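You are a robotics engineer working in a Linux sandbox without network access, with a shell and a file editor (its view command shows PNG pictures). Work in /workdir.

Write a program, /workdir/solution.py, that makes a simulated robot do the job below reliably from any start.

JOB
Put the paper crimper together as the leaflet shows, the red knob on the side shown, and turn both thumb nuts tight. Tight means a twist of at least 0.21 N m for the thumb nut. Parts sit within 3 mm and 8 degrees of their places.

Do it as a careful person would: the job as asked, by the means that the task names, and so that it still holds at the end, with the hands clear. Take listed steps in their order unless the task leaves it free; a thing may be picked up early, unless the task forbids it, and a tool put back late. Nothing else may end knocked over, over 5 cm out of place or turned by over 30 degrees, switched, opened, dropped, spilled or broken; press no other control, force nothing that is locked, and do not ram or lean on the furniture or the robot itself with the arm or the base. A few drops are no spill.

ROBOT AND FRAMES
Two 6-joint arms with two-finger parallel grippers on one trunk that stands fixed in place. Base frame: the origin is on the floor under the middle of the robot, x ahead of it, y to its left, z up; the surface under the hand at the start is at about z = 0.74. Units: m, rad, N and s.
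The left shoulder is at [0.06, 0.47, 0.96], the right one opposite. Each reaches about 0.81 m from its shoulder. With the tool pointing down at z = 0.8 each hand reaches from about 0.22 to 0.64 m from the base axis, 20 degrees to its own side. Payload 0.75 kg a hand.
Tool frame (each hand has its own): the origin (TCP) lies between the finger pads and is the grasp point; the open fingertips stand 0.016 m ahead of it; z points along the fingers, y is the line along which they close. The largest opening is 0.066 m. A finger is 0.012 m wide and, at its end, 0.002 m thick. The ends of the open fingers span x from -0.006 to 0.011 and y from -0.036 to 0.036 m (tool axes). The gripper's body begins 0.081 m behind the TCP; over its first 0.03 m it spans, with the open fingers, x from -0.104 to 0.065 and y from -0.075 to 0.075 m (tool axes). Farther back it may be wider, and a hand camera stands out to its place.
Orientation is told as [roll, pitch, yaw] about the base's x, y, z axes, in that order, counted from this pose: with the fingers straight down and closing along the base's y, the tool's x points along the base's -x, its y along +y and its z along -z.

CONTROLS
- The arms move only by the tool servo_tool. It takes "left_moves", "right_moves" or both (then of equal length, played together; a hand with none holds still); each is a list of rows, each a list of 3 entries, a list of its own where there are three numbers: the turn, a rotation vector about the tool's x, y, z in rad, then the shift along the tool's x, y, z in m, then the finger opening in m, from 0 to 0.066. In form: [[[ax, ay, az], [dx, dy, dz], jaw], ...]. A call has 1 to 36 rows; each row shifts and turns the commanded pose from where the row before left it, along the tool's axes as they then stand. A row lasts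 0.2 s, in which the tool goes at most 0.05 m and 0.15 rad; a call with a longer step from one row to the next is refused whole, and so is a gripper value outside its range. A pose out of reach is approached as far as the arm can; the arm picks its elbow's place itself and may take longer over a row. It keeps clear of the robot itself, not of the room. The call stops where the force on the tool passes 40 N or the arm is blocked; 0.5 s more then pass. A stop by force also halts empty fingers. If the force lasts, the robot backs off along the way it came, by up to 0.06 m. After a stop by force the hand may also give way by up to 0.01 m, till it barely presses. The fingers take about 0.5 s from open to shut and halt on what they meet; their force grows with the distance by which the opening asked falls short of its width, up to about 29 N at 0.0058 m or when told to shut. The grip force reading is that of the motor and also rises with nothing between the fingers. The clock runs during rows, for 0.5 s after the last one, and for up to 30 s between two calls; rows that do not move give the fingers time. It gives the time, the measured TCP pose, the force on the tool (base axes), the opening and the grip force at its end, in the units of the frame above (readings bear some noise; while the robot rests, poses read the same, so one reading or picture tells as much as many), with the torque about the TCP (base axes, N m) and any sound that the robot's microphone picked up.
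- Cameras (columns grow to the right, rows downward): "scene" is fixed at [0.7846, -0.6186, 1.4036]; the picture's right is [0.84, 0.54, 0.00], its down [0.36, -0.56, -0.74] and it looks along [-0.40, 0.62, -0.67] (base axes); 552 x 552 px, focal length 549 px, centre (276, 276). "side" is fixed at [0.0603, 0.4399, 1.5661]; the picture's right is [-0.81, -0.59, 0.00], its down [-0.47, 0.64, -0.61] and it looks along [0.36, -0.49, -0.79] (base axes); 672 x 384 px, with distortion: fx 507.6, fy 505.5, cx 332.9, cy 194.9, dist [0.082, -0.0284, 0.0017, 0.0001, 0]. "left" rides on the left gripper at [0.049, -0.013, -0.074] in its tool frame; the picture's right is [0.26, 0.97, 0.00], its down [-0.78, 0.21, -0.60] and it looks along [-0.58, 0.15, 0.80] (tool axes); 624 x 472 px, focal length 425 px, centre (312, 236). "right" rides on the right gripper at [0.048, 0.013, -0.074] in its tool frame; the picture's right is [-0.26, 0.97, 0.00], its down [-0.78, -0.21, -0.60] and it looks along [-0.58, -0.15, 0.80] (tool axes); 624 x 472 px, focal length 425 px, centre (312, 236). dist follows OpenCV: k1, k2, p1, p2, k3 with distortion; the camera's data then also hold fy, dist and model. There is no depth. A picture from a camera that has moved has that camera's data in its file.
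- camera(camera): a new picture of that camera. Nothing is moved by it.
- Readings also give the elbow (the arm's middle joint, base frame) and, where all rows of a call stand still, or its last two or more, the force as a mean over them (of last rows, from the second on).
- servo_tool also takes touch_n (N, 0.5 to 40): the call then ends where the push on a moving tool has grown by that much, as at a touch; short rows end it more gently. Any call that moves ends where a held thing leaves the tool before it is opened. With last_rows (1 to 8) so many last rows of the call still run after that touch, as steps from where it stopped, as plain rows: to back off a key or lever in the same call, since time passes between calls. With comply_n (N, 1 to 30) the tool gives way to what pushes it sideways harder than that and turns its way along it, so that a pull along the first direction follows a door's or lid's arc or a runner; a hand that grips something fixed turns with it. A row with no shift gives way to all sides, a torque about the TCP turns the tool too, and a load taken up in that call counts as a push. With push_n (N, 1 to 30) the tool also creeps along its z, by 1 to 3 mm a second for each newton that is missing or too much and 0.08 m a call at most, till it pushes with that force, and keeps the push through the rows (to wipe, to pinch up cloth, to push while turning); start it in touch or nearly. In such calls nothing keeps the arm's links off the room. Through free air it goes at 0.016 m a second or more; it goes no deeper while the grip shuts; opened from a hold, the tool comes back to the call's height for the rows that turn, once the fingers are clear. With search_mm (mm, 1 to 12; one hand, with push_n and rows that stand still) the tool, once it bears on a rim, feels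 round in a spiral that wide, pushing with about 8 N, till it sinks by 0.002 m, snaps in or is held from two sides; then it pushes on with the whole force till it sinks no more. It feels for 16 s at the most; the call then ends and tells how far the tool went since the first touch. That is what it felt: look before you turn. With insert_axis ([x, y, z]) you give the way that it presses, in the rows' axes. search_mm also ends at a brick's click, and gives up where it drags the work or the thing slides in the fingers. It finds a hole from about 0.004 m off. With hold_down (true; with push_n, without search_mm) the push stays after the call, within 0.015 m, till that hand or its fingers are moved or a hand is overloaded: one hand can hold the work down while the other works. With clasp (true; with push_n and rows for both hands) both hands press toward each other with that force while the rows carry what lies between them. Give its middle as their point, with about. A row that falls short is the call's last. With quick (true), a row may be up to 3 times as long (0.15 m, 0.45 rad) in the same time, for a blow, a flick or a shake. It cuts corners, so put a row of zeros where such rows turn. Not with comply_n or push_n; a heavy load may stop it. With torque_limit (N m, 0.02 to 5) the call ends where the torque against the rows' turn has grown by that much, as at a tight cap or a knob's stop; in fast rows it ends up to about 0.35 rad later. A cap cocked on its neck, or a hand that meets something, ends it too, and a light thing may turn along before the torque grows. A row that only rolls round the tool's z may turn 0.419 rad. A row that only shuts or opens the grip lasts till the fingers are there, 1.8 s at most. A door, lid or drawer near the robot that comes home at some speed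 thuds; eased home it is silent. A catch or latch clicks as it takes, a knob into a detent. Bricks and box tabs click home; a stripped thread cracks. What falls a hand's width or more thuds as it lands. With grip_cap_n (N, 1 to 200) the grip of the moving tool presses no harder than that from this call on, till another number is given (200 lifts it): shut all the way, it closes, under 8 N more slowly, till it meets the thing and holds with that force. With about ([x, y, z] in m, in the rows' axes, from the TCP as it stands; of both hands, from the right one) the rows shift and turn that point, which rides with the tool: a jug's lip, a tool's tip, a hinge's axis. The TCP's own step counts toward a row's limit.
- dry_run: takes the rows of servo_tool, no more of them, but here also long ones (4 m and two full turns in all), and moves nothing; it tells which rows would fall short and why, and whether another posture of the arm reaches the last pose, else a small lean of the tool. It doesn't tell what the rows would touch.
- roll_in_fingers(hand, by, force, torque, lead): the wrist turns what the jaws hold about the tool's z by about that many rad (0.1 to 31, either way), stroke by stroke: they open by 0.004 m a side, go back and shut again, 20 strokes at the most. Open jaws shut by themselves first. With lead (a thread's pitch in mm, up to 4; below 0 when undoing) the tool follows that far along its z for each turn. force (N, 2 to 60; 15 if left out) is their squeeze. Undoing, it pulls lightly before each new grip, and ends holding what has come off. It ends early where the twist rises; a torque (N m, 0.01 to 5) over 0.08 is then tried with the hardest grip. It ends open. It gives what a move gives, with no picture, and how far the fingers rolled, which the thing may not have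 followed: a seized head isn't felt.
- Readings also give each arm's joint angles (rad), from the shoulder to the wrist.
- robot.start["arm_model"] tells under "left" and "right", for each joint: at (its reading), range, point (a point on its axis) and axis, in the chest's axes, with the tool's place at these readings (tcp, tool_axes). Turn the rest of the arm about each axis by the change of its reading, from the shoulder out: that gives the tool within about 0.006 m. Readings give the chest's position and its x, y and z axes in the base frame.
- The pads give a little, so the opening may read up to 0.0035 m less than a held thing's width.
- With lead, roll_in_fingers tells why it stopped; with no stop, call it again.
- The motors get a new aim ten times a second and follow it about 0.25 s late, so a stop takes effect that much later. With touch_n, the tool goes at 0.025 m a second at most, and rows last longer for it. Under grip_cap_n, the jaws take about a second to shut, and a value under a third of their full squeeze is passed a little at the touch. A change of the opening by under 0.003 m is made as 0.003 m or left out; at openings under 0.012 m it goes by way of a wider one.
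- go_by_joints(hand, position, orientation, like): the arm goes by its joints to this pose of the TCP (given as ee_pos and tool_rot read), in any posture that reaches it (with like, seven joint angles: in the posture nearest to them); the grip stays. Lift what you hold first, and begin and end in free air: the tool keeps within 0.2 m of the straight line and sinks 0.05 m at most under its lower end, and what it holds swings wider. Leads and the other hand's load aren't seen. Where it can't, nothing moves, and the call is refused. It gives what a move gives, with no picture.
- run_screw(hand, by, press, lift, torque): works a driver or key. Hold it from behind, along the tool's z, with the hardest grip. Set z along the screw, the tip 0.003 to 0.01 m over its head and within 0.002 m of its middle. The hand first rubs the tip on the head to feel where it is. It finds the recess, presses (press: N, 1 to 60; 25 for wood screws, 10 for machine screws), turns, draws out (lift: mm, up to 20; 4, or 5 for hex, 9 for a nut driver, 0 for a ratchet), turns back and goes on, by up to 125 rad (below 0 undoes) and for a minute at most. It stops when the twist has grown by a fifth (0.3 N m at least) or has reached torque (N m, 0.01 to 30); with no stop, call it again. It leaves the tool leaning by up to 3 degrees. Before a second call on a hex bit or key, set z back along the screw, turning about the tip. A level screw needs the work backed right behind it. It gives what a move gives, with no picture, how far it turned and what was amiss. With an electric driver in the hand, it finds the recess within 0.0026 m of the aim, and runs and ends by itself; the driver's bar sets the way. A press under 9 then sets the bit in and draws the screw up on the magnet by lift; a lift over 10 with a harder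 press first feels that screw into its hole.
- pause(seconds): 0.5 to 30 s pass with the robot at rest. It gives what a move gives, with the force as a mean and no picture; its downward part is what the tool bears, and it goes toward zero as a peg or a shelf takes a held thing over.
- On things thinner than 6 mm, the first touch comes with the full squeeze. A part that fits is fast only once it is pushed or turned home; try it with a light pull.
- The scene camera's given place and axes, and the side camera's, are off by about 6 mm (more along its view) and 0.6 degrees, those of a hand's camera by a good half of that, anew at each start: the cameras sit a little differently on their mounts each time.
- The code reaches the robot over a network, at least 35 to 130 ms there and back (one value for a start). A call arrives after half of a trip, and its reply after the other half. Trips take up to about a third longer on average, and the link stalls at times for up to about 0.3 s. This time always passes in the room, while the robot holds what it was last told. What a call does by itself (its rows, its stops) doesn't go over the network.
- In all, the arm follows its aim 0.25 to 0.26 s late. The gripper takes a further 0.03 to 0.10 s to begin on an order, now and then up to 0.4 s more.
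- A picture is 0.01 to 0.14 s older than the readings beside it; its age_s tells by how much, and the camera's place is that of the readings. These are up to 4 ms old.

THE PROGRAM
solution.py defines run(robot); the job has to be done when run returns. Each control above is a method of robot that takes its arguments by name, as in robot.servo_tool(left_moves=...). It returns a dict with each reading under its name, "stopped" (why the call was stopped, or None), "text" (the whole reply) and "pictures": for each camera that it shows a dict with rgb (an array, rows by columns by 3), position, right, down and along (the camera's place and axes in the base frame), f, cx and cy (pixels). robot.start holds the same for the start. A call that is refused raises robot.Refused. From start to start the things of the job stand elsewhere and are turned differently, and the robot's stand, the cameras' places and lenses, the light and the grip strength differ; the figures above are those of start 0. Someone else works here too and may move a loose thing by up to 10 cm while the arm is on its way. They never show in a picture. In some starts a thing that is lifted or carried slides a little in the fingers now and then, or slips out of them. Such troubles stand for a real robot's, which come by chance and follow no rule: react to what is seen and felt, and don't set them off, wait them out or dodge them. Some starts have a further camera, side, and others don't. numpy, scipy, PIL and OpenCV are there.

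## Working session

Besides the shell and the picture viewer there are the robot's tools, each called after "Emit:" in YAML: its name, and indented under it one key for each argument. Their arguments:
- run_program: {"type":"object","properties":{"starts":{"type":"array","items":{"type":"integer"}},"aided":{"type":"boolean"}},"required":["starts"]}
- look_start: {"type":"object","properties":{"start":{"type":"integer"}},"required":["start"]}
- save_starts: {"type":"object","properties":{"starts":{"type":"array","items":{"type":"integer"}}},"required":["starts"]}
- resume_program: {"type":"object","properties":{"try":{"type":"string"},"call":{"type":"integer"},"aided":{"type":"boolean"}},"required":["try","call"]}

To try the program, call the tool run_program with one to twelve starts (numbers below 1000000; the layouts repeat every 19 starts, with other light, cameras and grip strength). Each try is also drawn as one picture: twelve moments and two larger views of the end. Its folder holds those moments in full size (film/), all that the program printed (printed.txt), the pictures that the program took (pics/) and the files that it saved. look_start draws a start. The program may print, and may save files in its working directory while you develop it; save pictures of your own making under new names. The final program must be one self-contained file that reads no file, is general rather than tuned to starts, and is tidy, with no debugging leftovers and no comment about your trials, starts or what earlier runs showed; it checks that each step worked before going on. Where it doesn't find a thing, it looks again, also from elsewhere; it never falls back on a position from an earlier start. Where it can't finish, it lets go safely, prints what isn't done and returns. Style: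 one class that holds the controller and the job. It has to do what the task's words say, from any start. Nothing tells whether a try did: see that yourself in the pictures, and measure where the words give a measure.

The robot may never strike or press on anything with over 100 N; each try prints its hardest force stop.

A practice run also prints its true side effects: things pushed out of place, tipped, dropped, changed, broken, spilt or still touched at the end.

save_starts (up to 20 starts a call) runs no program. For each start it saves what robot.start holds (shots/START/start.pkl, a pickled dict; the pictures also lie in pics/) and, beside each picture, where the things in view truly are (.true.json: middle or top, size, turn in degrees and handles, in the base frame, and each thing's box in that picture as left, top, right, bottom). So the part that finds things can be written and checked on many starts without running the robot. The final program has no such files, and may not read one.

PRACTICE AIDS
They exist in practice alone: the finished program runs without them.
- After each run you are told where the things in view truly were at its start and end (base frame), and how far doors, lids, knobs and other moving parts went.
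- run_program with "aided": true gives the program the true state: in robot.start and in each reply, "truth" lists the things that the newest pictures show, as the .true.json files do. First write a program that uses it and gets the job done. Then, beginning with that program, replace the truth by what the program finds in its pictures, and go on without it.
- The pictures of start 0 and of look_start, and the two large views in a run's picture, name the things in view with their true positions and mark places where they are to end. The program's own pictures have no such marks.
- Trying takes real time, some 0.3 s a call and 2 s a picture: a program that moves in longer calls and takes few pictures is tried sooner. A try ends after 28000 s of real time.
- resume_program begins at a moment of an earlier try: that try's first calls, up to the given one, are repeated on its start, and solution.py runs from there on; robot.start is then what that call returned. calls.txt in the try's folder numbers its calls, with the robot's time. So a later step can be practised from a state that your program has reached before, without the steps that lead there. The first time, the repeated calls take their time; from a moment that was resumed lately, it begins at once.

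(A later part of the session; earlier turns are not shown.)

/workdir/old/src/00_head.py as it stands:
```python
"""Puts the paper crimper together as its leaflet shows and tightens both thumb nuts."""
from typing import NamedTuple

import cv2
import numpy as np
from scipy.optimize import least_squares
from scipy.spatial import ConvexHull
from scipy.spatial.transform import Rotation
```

View /workdir/v/a.png

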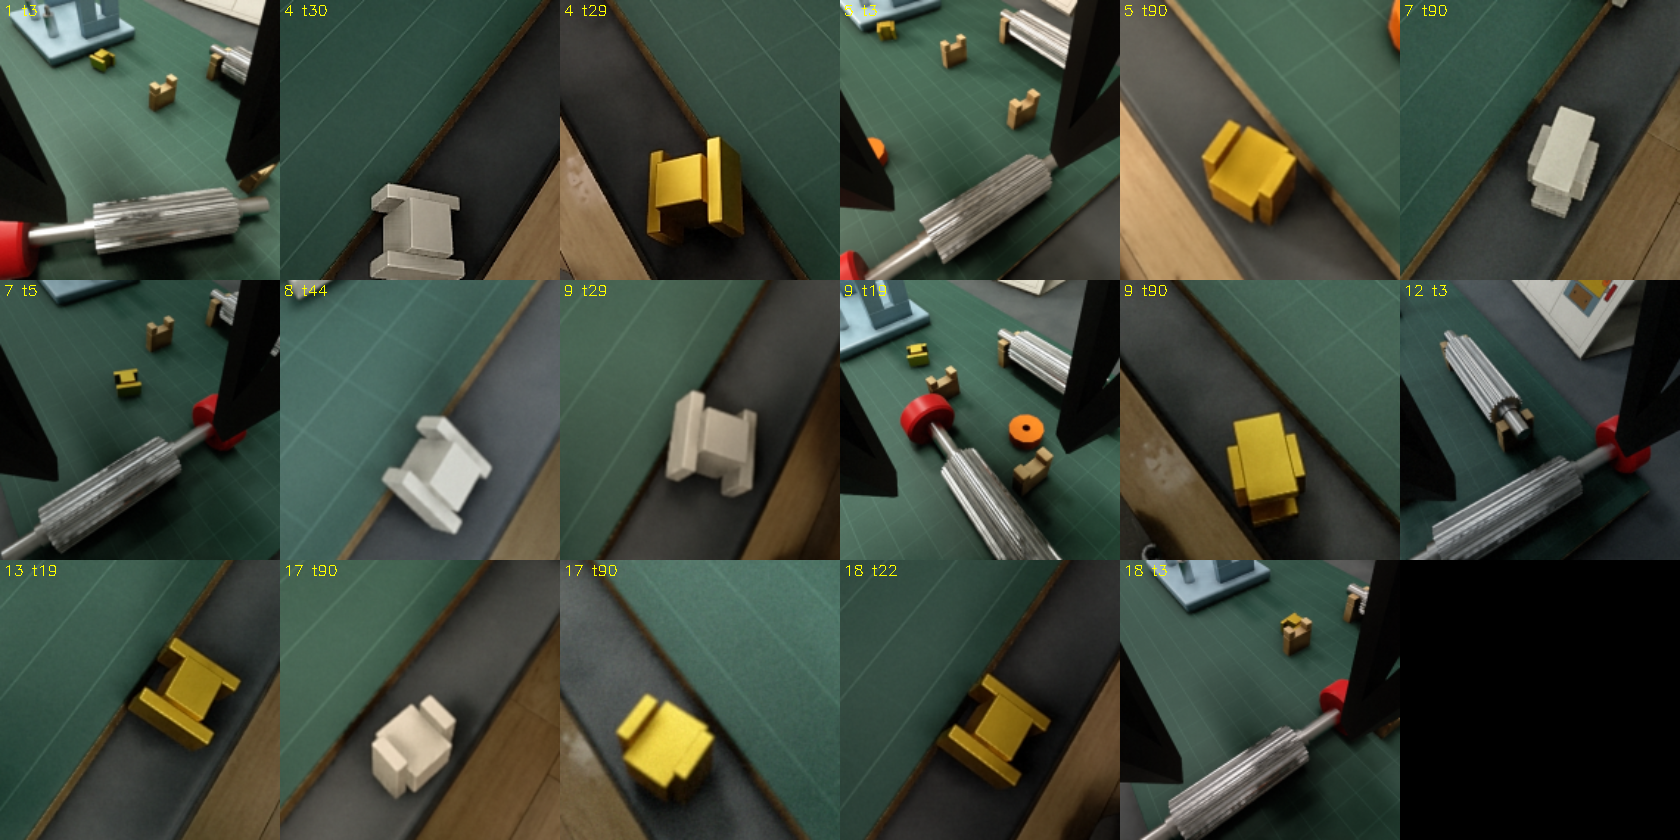

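View /workdir/v/b.png

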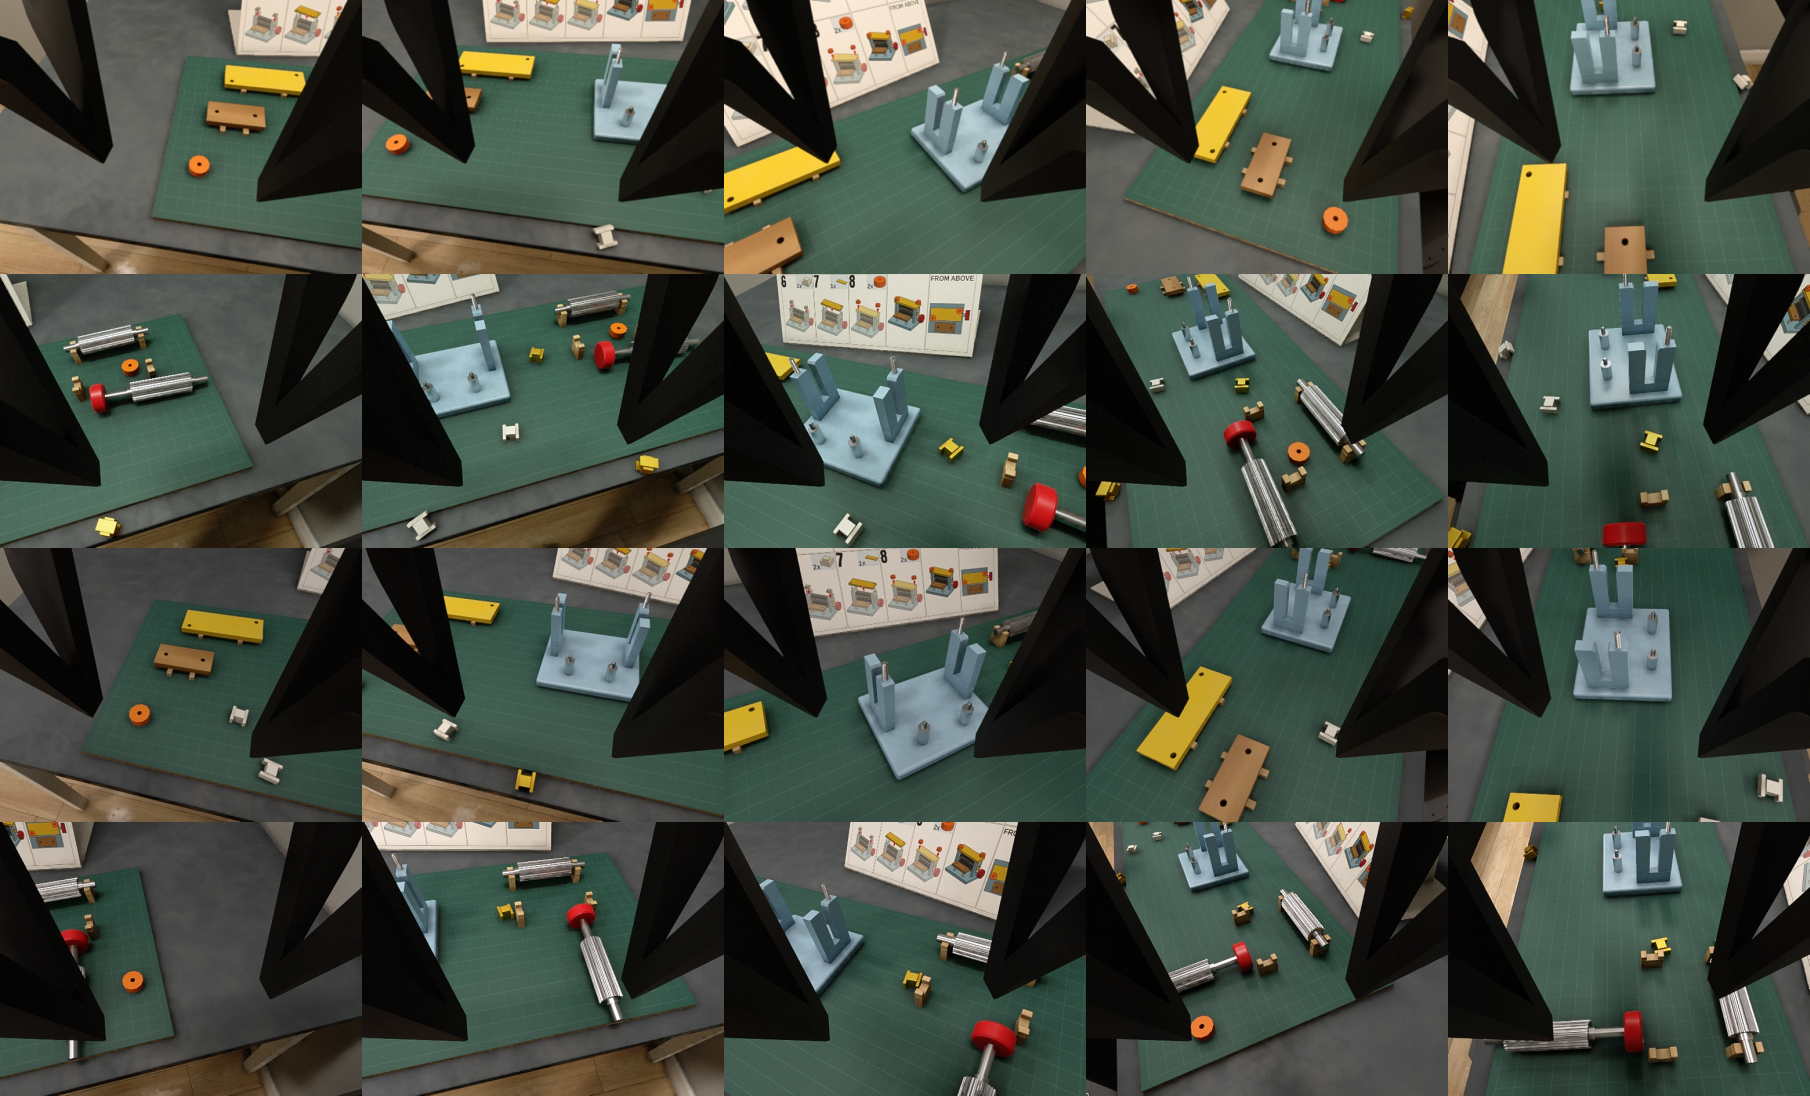

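```bash
cd /workdir; ls; wc -l src/*.py
```

```text
__pycache__
armdata.pkl
dev.py
lib.py
mont.py
mounts.pkl
old
pics
py
rec.py
runs
shots
solution.py
src
start0
v
views.pkl
zoom.py
   15 src/00_head.py
   88 src/10_geom.py
   91 src/20_shape.py
  148 src/30_fit.py
   54 src/40_parts.py
   35 src/50_kin.py
   90 src/60_arm.py
  521 total
```

```bash
cd /workdir; cat src/00_head.py src/10_geom.py src/20_shape.py src/30_fit.py
```

```text
"""Puts the paper crimper together as its leaflet shows and tightens both thumb nuts.

The hand cameras find each part by its colour and fit its outline to the picture's edges. Pictures of the
fingers and of the crimper's frame calibrate the cameras and the arms. The frame is drawn to where both hands
reach it, the parts are lowered into it in the leaflet's order, and the finished crimper is pushed back.
"""
from itertools import product
from types import SimpleNamespace as Record

import cv2
import numpy as np
from scipy.linalg import block_diag
from scipy.spatial import ConvexHull
from scipy.spatial.transform import Rotation

MM = 1e-3
DEG = np.pi / 180
X, Y, Z = np.eye(3)


# Poses are 4 x 4 matrices; steps and twists are a shift followed by a rotation vector.

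def length(vector):
    return float(np.linalg.norm(vector))


def unit(vector):
    return np.asarray(vector, float) / (length(vector) + 1e-12)


def turn(vector):
    return cv2.Rodrigues(np.array(vector, float))[0]


def turn_vector(rotation):
    return Rotation.from_matrix(rotation).as_rotvec()


def pose(place=(0, 0, 0), rotation=np.eye(3)):
    result = np.eye(4)
    result[:3, 3], result[:3, :3] = place, rotation
    return result


def turned(vector):
    return pose(rotation=turn(vector))


def inv(t):
    return pose(-t[:3, :3].T @ t[:3, 3], t[:3, :3].T)


def apply(t, points):
    return np.asarray(points, float) @ t[:3, :3].T + t[:3, 3]


def skew(v):
    return np.array([[0, -v[2], v[1]], [v[2], 0, -v[0]], [-v[1], v[0], 0.0]])


def screw(twist):
    """The pose reached by following a twist for unit time."""
    angle, k = max(length(twist[3:]), 1e-4), skew(twist[3:])
    sweep = np.eye(3) + (1 - np.cos(angle)) / angle**2 * k + (angle - np.sin(angle)) / angle**3 * k @ k
    return pose(sweep @ twist[:3], turn(twist[3:]))


def adjoint(t):
    """Carries a twist from the axes of a pose into the axes that the pose is given in."""
    r = t[:3, :3]
    return np.block([[r, skew(t[:3, 3]) @ r], [np.zeros((3, 3)), r]])


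def difference(a, b):
    """The step, in the common axes, that leads from pose a to pose b."""
    return np.r_[b[:3, 3] - a[:3, 3], turn_vector(b[:3, :3] @ a[:3, :3].T)]


def displaced(t, step):
    return pose(t[:3, 3] + step[:3], turn(step[3:]) @ t[:3, :3])


def lifted(t, height):
    return pose(height * Z) @ t


def line(a, b, shift, angle):
    """Poses after a up to b, at most the given shift and angle apart."""
    step = difference(a, b)
    count = int(max(length(step[:3]) / shift, length(step[3:]) / angle)) + 1
    return [displaced(a, step * (k + 1) / count) for k in range(count)]


def spread(shift_mm, turn_deg):
    """The square root of a pose's covariance with independent axes."""
    return np.diag(np.r_[np.broadcast_to(shift_mm, 3) * MM, np.broadcast_to(turn_deg, 3) * DEG])


def root(covariance):
    sizes, axes = np.linalg.eigh(covariance)
    return axes * np.sqrt(np.maximum(sizes, 1e-14))


# A solid is a set of convex pieces, each given by its corners in mm, and the rims of its holes.

def box(xs, ys, zs):
    return np.array(list(product(xs, ys, zs)), float)


def ring(radius, z, x=0.0, y=0.0, sides=24):
    angle = (np.arange(sides) + 0.5) * 2 * np.pi / sides
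    return np.c_[x + radius * np.cos(angle), y + radius * np.sin(angle), np.full(sides, z)]


def lathe(profile, x=0.0, y=0.0, sides=24):
    """A body of revolution about z, from (radius, z) pairs."""
    return np.vstack([ring(radius, z, x, y, sides) for radius, z in profile])


def rounded_box(xs, ys, zs, radius):
    steps = np.array([0, 30, 60, 90]) * DEG
    ball = np.array([(np.cos(u) * np.cos(v), np.sin(u) * np.cos(v), np.sin(v)) for u in steps for v in steps])
    corners = box(xs, ys, zs)
    return np.vstack([c + np.sign(c - corners.mean(0)) * radius * (ball - 1) for c in corners])


def solid(pieces, rims=()):
    """Works out the faces, the edges (ends, both normals, sharpness) and a skin of points along the edges."""
    pieces = [np.asarray(piece, float) * MM for piece in pieces]
    planes, starts, edges = [], [], []
    for points in pieces:
        hull = ConvexHull(points)
        faces, face = np.unique(hull.equations.round(6) + 0.0, axis=0, return_inverse=True)
        starts.append(sum(map(len, planes)))
        planes.append(faces)
        for (i, k), j in np.ndenumerate(hull.neighbors):
            if j > i and face[i] != face[j]:
                n, m = faces[face[i], :3], faces[face[j], :3]
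                edges.append(np.r_[points[np.delete(hull.simplices[i], k)].ravel(), n, m, n @ m < 0.8])
    for points, normal in rims:
        edges += [np.r_[a * MM, b * MM, normal, normal, 1] for a, b in zip(points, np.roll(points, 1, axis=0))]
    shape = Record(pieces=pieces, corners=np.vstack(pieces), planes=np.vstack(planes), starts=np.array(starts))
    edges = np.array(edges)
    a, b, n, m, _ = np.split(edges, [3, 6, 9, 12], axis=1)
    before, beside, beyond = (distance(shape, (a + b) / 2 + 0.05 * MM * way) < 0 for way in (n - m, m - n, n + m))
    seam = (np.abs((n * m).sum(1)) < 1e-5) & (before != beside) & ~beyond
    shape.edges = edges[~seam]
    skin = np.vstack([np.linspace(p, q, int(length(q - p) / (3 * MM)) + 2) for p, q in zip(a, b)])
    shape.skin = skin[np.unique(np.round(skin / (2.5 * MM)), axis=0, return_index=True)[1]]
    shape.bounds = np.array([shape.corners.min(0), shape.corners.max(0)])
    return shape


def distance(shape, points):
    """A lower bound of each point's distance from a solid, negative inside it."""
    heights = points @ shape.planes[:, :3].T + shape.planes[:, 3]
    return np.maximum.reduceat(heights, shape.starts, axis=1).min(axis=1)


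def gap(first, at_first, second, at_second, far=30 * MM):
    """About how far two solids are apart, up to a limit."""
    least, carry = far, inv(at_first) @ at_second
    for shape, points in ((first, apply(carry, second.skin)), (second, apply(inv(carry), first.skin))):
        points = points[((points > shape.bounds[0] - far) & (points < shape.bounds[1] + far)).all(axis=1)]
        if len(points):
            least = min(least, distance(shape, points).min())
    return least


def hides(shape, eye, points, margin):
    """Which points a solid, grown by the margin, hides from the eye."""
    height = (shape.planes[:, :3] @ eye + shape.planes[:, 3] - margin).astype(np.float32)
    rate = ((points - eye) @ shape.planes[:, :3].T).astype(np.float32)
    rate[rate == 0] = 1e-12
    share = -height / rate
    enter = np.maximum.reduceat(np.where(rate < 0, share, 0), shape.starts, axis=1)
    leave = np.minimum.reduceat(np.where(rate > 0, share, 1), shape.starts, axis=1)
    return (enter < leave).any(axis=1)


def outline(shape, eye, spacing):
    """Points, an angle apart, on the edges that face the eye, and those edges' directions."""
    a, b, n, m, sharp = np.split(shape.edges, [3, 6, 9, 12], axis=1)
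    first, second = ((eye - a) * n).sum(1) > 0, ((eye - a) * m).sum(1) > 0
    shown = (first != second) | (first & (sharp[:, 0] > 0))
    a, b = a[shown], b[shown]
    to_a, to_b = ((p - eye) / np.linalg.norm(p - eye, axis=1, keepdims=True) for p in (a, b))
    ends = np.r_[0, np.cumsum(np.linalg.norm(to_a - to_b, axis=1) + 1e-9)]
    at = np.interp(np.arange(spacing / 2, ends[-1], spacing), ends, np.arange(len(ends)))
    index = at.astype(int)
    along = (b - a)[index]
    return a[index] + (at - index)[:, None] * along, along / np.linalg.norm(along, axis=1, keepdims=True)


# A view is a picture with its camera's pose and the (solid, pose) screens that may stand in the way.

EDGE_WAYS = 8


def make_view(picture):
    rgb = np.ascontiguousarray(picture["rgb"])
    axes = Rotation.from_matrix(np.c_[picture["right"], picture["down"], picture["along"]]).as_matrix()
    return Record(rgb=rgb, size=np.array(rgb.shape[1::-1]), focal=float(picture["f"]), maps={}, screens=[],
                  centre=np.array([picture["cx"], picture["cy"]]) - 0.5, camera=pose(picture["position"], axes),
                  tone=cv2.GaussianBlur(np.sqrt(rgb.astype(np.float32) + 12), (0, 0), 0.7))


def project(view, points):
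    """The pixels of points in the camera's axes."""
    return points[:, :2] / np.maximum(points[:, 2:], 1e-3) * view.focal + view.centre


def cast(view, pixels, height):
    """Where the rays of pixels meet a level plane."""
    rays = np.c_[(pixels - view.centre) / view.focal, np.ones(len(pixels))] @ view.camera[:3, :3].T
    return view.camera[:3, 3] + rays * (height - view.camera[2, 3]) / np.minimum(rays[:, 2:], -1e-3)


def in_sight(view, shape, where, points):
    """Which points of a solid lie in the picture, with neither the solid nor a screen before them."""
    eye, seen = view.camera[:3, 3], apply(inv(view.camera) @ where, points)
    pixels = project(view, seen)
    keep = (seen[:, 2] > 0.02) & ((pixels >= 3) & (pixels < view.size - 4)).all(axis=1)
    for screen, at, margin in [(shape, where, -0.12 * MM)] + [(*screen, 0.7 * MM) for screen in view.screens]:
        if keep.any():
            keep[keep] = ~hides(screen, apply(inv(at), eye), apply(inv(at) @ where, points[keep]), margin)
    return keep


def visible_outline(view, shape, where, spacing):
    points, along = outline(shape, apply(inv(where), view.camera[:3, 3]), spacing / view.focal)
    keep = in_sight(view, shape, where, points)
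    return points[keep], along[keep]


def linearise(view, where, points, along):
    """The pixels of edge points, the edges' normals, and how a twist in the solid's axes moves the pixels."""
    to_camera = inv(view.camera) @ where
    p = apply(to_camera, points)
    change = np.zeros((len(p), 2, 3))
    change[:, 0, 0] = change[:, 1, 1] = 1
    change[:, :, 2] = -p[:, :2] / p[:, 2:]
    change = (change * view.focal / p[:, 2:, None]) @ to_camera[:3, :3]
    tangent = np.einsum("nij,nj->ni", change, along)
    normals = tangent[:, ::-1] * [1, -1] / (np.linalg.norm(tangent, axis=1, keepdims=True) + 1e-9)
    return project(view, p), normals, np.concatenate([change, np.cross(points[:, None], change)], axis=2)


def edge_map(view, blur):
    """For each direction of an edge, how much more of it there is near each pixel than round about."""
    if not view.maps:
        gx, gy = (cv2.Sobel(view.tone, -1, k, 1 - k, scale=1 / 8) for k in (1, 0))
        xx, yy, xy = (cv2.GaussianBlur(cv2.transform(m, np.ones((1, 3))), (0, 0), 0.8)
                      for m in (gx * gx, gy * gy, gx * gy))
        power, heading = cv2.cartToPolar(xx - yy, 2 * xy)
        view.maps[0] = [power / (power + 0.25**2) * np.exp(3 * (np.cos(heading - 2 * np.pi * k / EDGE_WAYS) - 1))
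                        for k in range(EDGE_WAYS)]
    if blur not in view.maps:
        kernel = np.ones((blur | 1, blur | 1), np.uint8)
        near = [cv2.GaussianBlur(cv2.dilate(m, kernel), (0, 0), blur / 2) for m in view.maps[0]]
        view.maps[blur] = np.array([100 * m - 60 * cv2.blur(m, (6 * blur + 9,) * 2) for m in near], np.int8)
    return view.maps[blur]


def nearest_edges(view, pixels, normals, sigma):
    """The offset along each normal to the likeliest edge, and that edge's strength from 0 to 1."""
    offsets = np.arange(-np.ceil(2.5 * sigma) - 2, np.ceil(2.5 * sigma) + 2.1, 0.5)
    probes = pixels[:, None] + offsets[None, :, None] * normals[:, None]
    across = normals[:, None, ::-1] * [1, -1]
    profile = sum(cv2.remap(view.tone, (probes + k * across).astype(np.float32), None, cv2.INTER_LINEAR,
                            borderMode=cv2.BORDER_REPLICATE) for k in (-1.5, 0, 1.5)) / 3
    slope = np.linalg.norm(profile[:, 2:] - profile[:, :-2], axis=2)
    left, middle, right = slope[:, :-2], slope[:, 1:-1], slope[:, 2:]
    strength = np.where((middle > left) & (middle >= right), middle**2 / (middle**2 + 0.2**2), 0)
    place = offsets[2:-2] + 0.25 * (right - left) / np.maximum(2 * middle - left - right, 1e-6)
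    liking = strength * (1 + 0.3 * np.minimum(middle, 2)) * np.exp(-0.5 * (offsets[2:-2] / sigma) ** 2)
    best = np.arange(len(pixels)), liking.argmax(axis=1)
    return np.where(strength[best] > 0, place[best], 0), strength[best]


def likely_starts(view, shape, guess, basis, spacing, keep):
    """Samples poses round the guess and returns the few whose outline meets the most edges."""
    points, along = visible_outline(view, shape, guess, spacing)
    if not len(points):
        return [np.zeros(6)]
    stride = len(points) // 220 + 1
    pixels, normals, change = linearise(view, guess, points[::stride], along[::stride])
    way = np.round(np.arctan2(normals[:, 1], normals[:, 0]) / np.pi * EDGE_WAYS).astype(int) % EDGE_WAYS
    moves = change @ basis
    sizes, axes = np.linalg.eigh(np.einsum("nik,nil->kl", moves, moves) / len(moves))
    sizes = np.sqrt(np.maximum(sizes, 1e-12))

    def ranked(samples, blur):
        at = (pixels[:, :, None] + 0.5 + moves @ samples.T).astype(np.int32)
        u, v = np.clip(at[:, 0], 0, view.size[0] - 1), np.clip(at[:, 1], 0, view.size[1] - 1)
        score = (edge_map(view, blur)[way[:, None], v, u] * ((u == at[:, 0]) & (v == at[:, 1]))).mean(axis=0)
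        return samples[np.argsort(0.3 * (samples**2).sum(1) - score)]

    random = np.random.default_rng(0)
    samples = np.vstack([np.zeros(6), 1.2 * random.normal(size=(2000, 6))])
    for blur in [b for b in (10, 5) if sizes[-1] > 2.5 * b] + [2, 2]:
        best = ranked(samples, blur)[:50]
        jitter = random.normal(size=(1000, 6)) * np.minimum(0.6, 0.6 * blur / sizes)
        samples = np.vstack([best, np.tile(best, (20, 1)) + jitter @ axes.T])
    starts = []
    for sample in ranked(samples, 2)[:300]:
        if len(starts) < keep and all(length((sample - other) @ axes * sizes) > 3.5 for other in starts):
            starts.append(sample)
    return starts


def refine(view, shape, guess, basis, spacing, x):
    """Draws a solid's outline onto the nearest edges by robust least squares."""
    for round_, sigma in enumerate((2.5, 2.0, 1.5, 1.2, 1.0, 0.8, 0.8)):
        where = guess @ screw(basis @ x)
        if round_ in (0, 3):
            points, along = visible_outline(view, shape, where, spacing)
        if len(points) < 10:
            return Record(pose=guess, match=0.0, count=0, merit=0.0, twist=np.zeros(6), doubt=basis @ basis.T)
        pixels, normals, change = linearise(view, where, points, along)
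        gaps, strengths = nearest_edges(view, pixels, normals, sigma)
        rows = np.einsum("ni,nij->nj", normals, change) @ basis
        step = np.zeros(6)
        for _ in range(3):
            weight = 0.25 * strengths / (1 + ((gaps - rows @ step) / (0.7 * sigma)) ** 2) ** 2
            information = rows.T @ (rows * weight[:, None]) + np.eye(6)
            step = np.linalg.solve(information, rows.T @ (weight * gaps) - x)
        x = x + step
    match = np.mean(np.minimum(strengths / 0.6, 1) * np.exp(-0.5 * ((gaps - rows @ step) / 0.8) ** 2))
    return Record(pose=guess @ screw(basis @ x), match=match, count=len(gaps), merit=match - 0.002 * x @ x,
                  twist=basis @ x, doubt=basis @ np.linalg.inv(information) @ basis.T)


def fit(view, shape, guess, basis, spacing=3.0, tries=3):
    """The pose of a solid that best explains a view; the basis spans the guess's likely error, in its own axes.

    The result's match is the share of the outline that lies on edges, its doubt the covariance of its twist.
    """
    starts = likely_starts(view, shape, guess, basis, spacing, tries)
    return max((refine(view, shape, guess, basis, spacing, x) for x in starts), key=lambda found: found.merit)
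```

```bash
cd /workdir; cat src/40_parts.py src/50_kin.py src/60_arm.py; cat lib.py rec.py mont.py py
```

```text
# The crimper's frame has its origin on the mat under the rollers' axis, x away from the robot and y along
# the rollers. Every other part has its origin in its middle and lies, when in place, along those axes.

def frame_solid():
    pieces = [rounded_box((-80, 45), (-75, 75), (0, 14.2), 4.2)]
    for side in (1, -1):
        ys = side * 52, side * 64
        pieces.append(box((-6.35, 6.35), ys, (14.2, 34)))
        for half in (1, -1):
            cheek = half * 6.35, half * 26
            pieces += [box(cheek, ys, (14.2, 34)),
                       np.vstack([box(cheek, ys, (34, 91)), box((half * 8.35, half * 26), ys, (94,))])]
        pieces += [lathe([(2.9, 94), (2.9, 114.5), (0.8, 117)], -17 * side, 58 * side, 16),
                   lathe([(7, 14.2), (7, 41.1)], -54, 30 * side),
                   lathe([(2.85, 41.1), (2.85, 49.3), (1.5, 51.1)], -54, 30 * side, 16)]
    return solid(pieces)


def plate_solid(x, y, z, hole_x, hole_y):
    rims = [(ring(3.6, face * z, side * hole_x, side * hole_y), face * Z) for side in (1, -1) for face in (1, -1)]
    return solid([box((-x, x), (-y, y), (-z, z))], rims)


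def roller_solid(knob):
    profiles = [[(15.15, -45), (15.15, 45)], [(8, 45), (8, 51)], [(8, -45), (8, -51)], [(6, 51), (6, 72)],
                [(6, -51), (6, -86 if knob else -72)]]
    if knob:
        profiles.append([(19.6, -86), (21, -87.4), (21, -100.6), (19.6, -102)])
    return solid([lathe(profile)[:, [0, 2, 1]] for profile in profiles])


def block_solid(z):
    flanges = [box((-10.9, 10.9), (6.55 * side, 10.45 * side), (3.1 - z, z - 3.1)) for side in (1, -1)]
    return solid([box((-6, 6), (-6.55, 6.55), (-z, z))] + flanges)


def nut_solid():
    return solid([lathe([(14.1, -3.7), (14.1, 7.5)], sides=12), lathe([(7, -7.5), (7, -3.7)], sides=12)],
                 [(ring(3.2, 7.5 * face), face * Z) for face in (1, -1)])


def finger_pieces(side):
    waist = box((-19, 18.4), (4.8, 23.9), (-34,))
    pieces = [np.vstack([box((-1.5, 8.5), (0, 1.55), (16,)), waist]),
              np.vstack([waist, box((-28, 29), (6, 26), (-48, -58)), box((-20, 20), (7, 26), (-72,))])]
    return [piece * [1, side, 1] for piece in pieces]


FRAME = frame_solid()
FINGERS = {side: solid(finger_pieces(side)) for side in (1, -1)}
PALM = solid([box((-24, 24), (-75, 75), (-98, -72)), box((20, 65), (-24, 24), (-90, -68)),
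              box((-114, -35), (-27, 27), (-135, -94)), box((-38, 25), (-30, 30), (-220, -85))])
MAT = solid([box((-170, 170), (-410, 410), (-9, 0))])
MAT_TOP, TABLE_TOP = 0.749, 0.74
# Both arms have the same chain: waist, shoulder, elbow, forearm roll, wrist pitch and wrist roll.

UPPER_ARM = np.array([0.05955, 0, 0.3])
FOREARM, HAND_LENGTH = 0.3, 0.1997
ELBOW_STRAIGHT = np.arctan2(UPPER_ARM[0], UPPER_ARM[2])
JOINT_RANGE = np.array([[-2.9, -1.7, ELBOW_STRAIGHT + 0.36, -1.6, 0.3, -2.9], [2.9, 1.15, 2.9, 1.6, 2.12, 2.9]])
DOWN = np.diag([-1.0, 1, -1])


def forward(shoulder, q):
    """The tool's pose at given joint angles."""
    waist = turn(q[0] * Z)
    forearm = waist @ turn((q[1] + q[2]) * Y)
    tool = forearm @ turn(q[3] * Z) @ turn(q[4] * Y) @ turn(q[5] * Z)
    elbow = shoulder + waist @ turn(q[1] * Y) @ UPPER_ARM
    return pose(elbow + FOREARM * forearm[:, 2] + HAND_LENGTH * tool[:, 2], tool)


def backward(shoulder, tool):
    """The joint angles for a tool pose; beyond reach, those of the stretched arm pointing that way."""
    wrist, upper = tool[:3, 3] - HAND_LENGTH * tool[:3, 2] - shoulder, length(UPPER_ARM)
    bend = np.arccos(np.clip((wrist @ wrist - upper**2 - FOREARM**2) / (2 * upper * FOREARM), -1, 1))
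    waist = np.arctan2(wrist[1], wrist[0])
    dip = np.arctan2(length(wrist[:2]), wrist[2]) - np.arctan2(FOREARM * np.sin(bend), upper + FOREARM * np.cos(bend))
    m = (turn(waist * Z) @ turn((dip + bend) * Y)).T @ tool[:3, :3]
    return np.array([waist, dip - ELBOW_STRAIGHT, bend + ELBOW_STRAIGHT, np.arctan2(m[1, 2], m[0, 2]),
                     np.arccos(np.clip(m[2, 2], -1, 1)), np.arctan2(m[2, 1], -m[2, 0])])


def derivative(function, x, step=1e-4):
    """How a pose moves, in the common axes, with each entry of its argument."""
    here = function(x)
    return np.array([difference(here, function(x + step * e)) / step for e in np.eye(len(x))]).T


class CrimperAssembly:
    """Controls both arms and does the job."""

    # The soft joints rest this far from their aim: a sag, less a band of friction against their way.
    SAG = np.array([0, 23, 6, 0, 0, 0]) * 1e-3
    FRICTION = np.array([3, 18, 5, 2, 3, 3]) * 1e-3

    def __init__(self, robot):
        self.robot = robot
        self.errors = np.zeros(21)  # joint offsets and shoulder shift of each arm; the frame's x, y and yaw
        self.arms = {side: Record(name=name, side=side, shoulder=np.array([0.06, 0.47 * side, 0.96]),
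                                  share=slice(first, first + 9), way=np.zeros(6), jaw=0.066, mount=None, held=None)
                     for name, side, first in (("left", 1, 0), ("right", -1, 9))}
        self.read(robot.start)

    # Moving the arms

    def read(self, reply):
        for arm in self.arms.values():
            rotation = Rotation.from_euler("xyz", reply[f"{arm.name}_tool_rot"]).as_matrix() @ DOWN
            arm.q = backward(arm.shoulder, pose(reply[f"{arm.name}_ee_pos"], rotation))
            arm.opening = reply[f"{arm.name}_opening"]
        return reply

    def tool(self, arm, q=None, errors=None):
        """The tool's true pose, now or at other joint readings."""
        errors = (self.errors if errors is None else errors)[arm.share]
        return forward(arm.shoulder + errors[6:], (arm.q if q is None else q) + errors[:6])

    def joints(self, arm, tool):
        """The joint readings at which the tool truly has a pose."""
        errors = self.errors[arm.share]
        return backward(arm.shoulder + errors[6:], tool) - errors[:6]

    def jump(self, arm, tool):
        """Goes to a pose by the robot's own planner, which also settles where the arm is told to be."""
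        angles = Rotation.from_matrix(tool[:3, :3] @ DOWN).as_euler("xyz")
        self.read(self.robot.go_by_joints(hand=arm.name, position=tool[:3, 3].tolist(), orientation=angles.tolist()))
        arm.aim, arm.way = backward(arm.shoulder, tool), np.zeros(6)

    def drive(self, arm, aims, rest=0, **options):
        """Plays a list of joint aims and says whether the arm went through with them."""
        rows, at = [], forward(arm.shoulder, arm.aim)
        for aim in aims:
            for after in line(at, forward(arm.shoulder, aim), 0.048, 0.145):
                step, at = inv(at) @ after, after
                rows.append([turn_vector(step[:3, :3]).tolist(), step[:3, 3].tolist(), arm.jaw])
            arm.aim = aim
        rows += [[[0, 0, 0], [0, 0, 0], arm.jaw]] * rest
        for first in range(0, len(rows), 36):
            reply = self.read(self.robot.servo_tool(**{f"{arm.name}_moves": rows[first:first + 36]}, **options))
            if reply["stopped"] or "out of reach" in reply["text"]:
                arm.aim, arm.way = arm.q - self.SAG, np.zeros(6)
                return False
        return True

    def follow(self, arm, course, **options):
        """Leads the joints through a list of readings, aiming past each joint's friction."""
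        lag, last, aims = arm.q - arm.aim, arm.q, []
        for q in course:
            moved = np.abs(q - last) > 0.002
            way = np.where(moved, np.sign(q - last), arm.way)
            lag = np.where(way != arm.way, self.SAG - way * self.FRICTION, lag)
            arm.way, last = way, np.where(moved, q, last)
            aims.append(q - lag)
        return self.drive(arm, aims, **options)

    def glide(self, arm, goal, speed=0.06, **options):
        """Moves the tool along a straight line."""
        course = [self.joints(arm, tool) for tool in line(self.tool(arm), goal, 0.2 * speed, 0.08)]
        return self.follow(arm, course, **options)

    def nudge(self, arm, step):
        """Makes a small step; rather than reverse the shoulder through its wide friction, the wrist gives a little."""
        weights = np.r_[np.full(3, 1 / (0.3 * MM)), np.full(3, 1 / 0.006)]
        slopes = weights[:, None] * derivative(lambda q: self.tool(arm, q), arm.q)
        change = np.linalg.solve(slopes.T @ slopes + np.eye(6) / 0.02**2, slopes.T @ (weights * step))
        if -0.012 < change[1] * arm.way[1] < 0:
            slopes[:, 1] = 0
            change = np.linalg.solve(slopes.T @ slopes + np.eye(6) / 0.02**2, slopes.T @ (weights * step))
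        return self.follow(arm, [arm.q + change])

    def settle(self, arm, goal, within, tries=6):
        """Nudges the tool until it is within a distance of a pose sideways, and nearly so in height and turn."""
        for _ in range(tries):
            error = difference(self.tool(arm), goal)
            if length(error[:2]) < within and abs(error[2]) < within + 0.7 * MM and length(error[3:]) < 1.2 * DEG:
                return True
            self.nudge(arm, 0.8 * error)
        return False
"""dev: load src/*.py into this namespace"""
import glob as _g, pickle, time, sys
exec(compile(''.join(open(_f).read() for _f in sorted(_g.glob('/workdir/src/*.py'))),'/workdir/built.py','exec'))
def draw(view,shape,where,im=None,s=1,col=(0,0,255),spacing=2.5):
    if im is None: im=cv2.resize(view.rgb[:,:,::-1],None,fx=s,fy=s,interpolation=cv2.INTER_CUBIC)
    p,a=visible_outline(view,shape,where,spacing)
    for u in project(view,apply(inv(view.camera)@where,p)):
        cv2.circle(im,tuple(np.round(((u+.5)*s-.5)*16).astype(int).tolist()),8,col,-1,cv2.LINE_AA,4)
    return im
def f1(a,k=1): return '['+' '.join(('%.'+str(k)+'f')%x for x in np.ravel(a))+']'
def fd(d): return f1(d[:3]*1000)+f1(np.degrees(d[3:]),1)
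def fp(T): return fd(np.r_[T[:3,3],turn_vector(T[:3,:3])])
"""dev: recording proxy"""
import pickle,cv2,numpy as np
def pack(r):
    r=dict(r)
    if r.get('pictures'): r['pictures']={k:dict(p,rgb=cv2.imencode('.png',np.ascontiguousarray(p['rgb']),[cv2.IMWRITE_PNG_COMPRESSION,1])[1]) for k,p in r['pictures'].items()}
    return r
def unpack(r):
    r=dict(r)
    if r.get('pictures'): r['pictures']={k:dict(p,rgb=cv2.imdecode(p['rgb'],1)) for k,p in r['pictures'].items()}
    return r
class Rec:
    def __init__(s,robot):
        s._r=robot;s.start=robot.start;s.Refused=robot.Refused;s._f=open('rec.pkl','wb');s.n=0;s.tag='';s.last=robot.start;s._put('start',{},robot.start)
    def _put(s,name,kw,r): pickle.dump((name,kw,pack(r),s.tag),s._f);s._f.flush()
    def __getattr__(s,name):
        f=getattr(s._r,name)
        def call(**kw):
            r=f(**kw);s.n+=1;s._put(name,kw,r)
            if 'time_s' in r: s.last=r
            return r
        return call
def load(path):
    out=[]
    with open(path,'rb') as f:
        while True:
            try: out.append(pickle.load(f))
            except Exception: return out
import sys, cv2, numpy as np
def mont(files,out,cols=2,scale=1.0,rot=False):
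    ims=[cv2.imread(f) if isinstance(f,str) else f for f in files]
    if rot: ims=[cv2.rotate(i,cv2.ROTATE_180) for i in ims]
    ims=[cv2.resize(i,None,fx=scale,fy=scale,interpolation=cv2.INTER_CUBIC if scale>1 else cv2.INTER_AREA) for i in ims]
    h=max(i.shape[0] for i in ims);w=max(i.shape[1] for i in ims)
    rows=(len(ims)+cols-1)//cols
    M=np.zeros((rows*h,cols*w,3),np.uint8)
    for k,i in enumerate(ims):
        i=i.copy()
        if isinstance(files[k],str): cv2.putText(i,files[k].split('/')[-1][:-4],(3,14),0,0.5,(0,255,255),1)
        M[k//cols*h:k//cols*h+i.shape[0],k%cols*w:k%cols*w+i.shape[1]]=i
    cv2.imwrite(out,M)
if __name__=='__main__':
    mont(sys.argv[4:],sys.argv[1],int(sys.argv[2]),float(sys.argv[3]))
#!/bin/bash
rm -f /workdir/v/a.png /workdir/v/b.png /workdir/v/c.png
OMP_NUM_THREADS=1 PYTHONPATH=$PYTHONPATH:/workdir exec python "$@"
```

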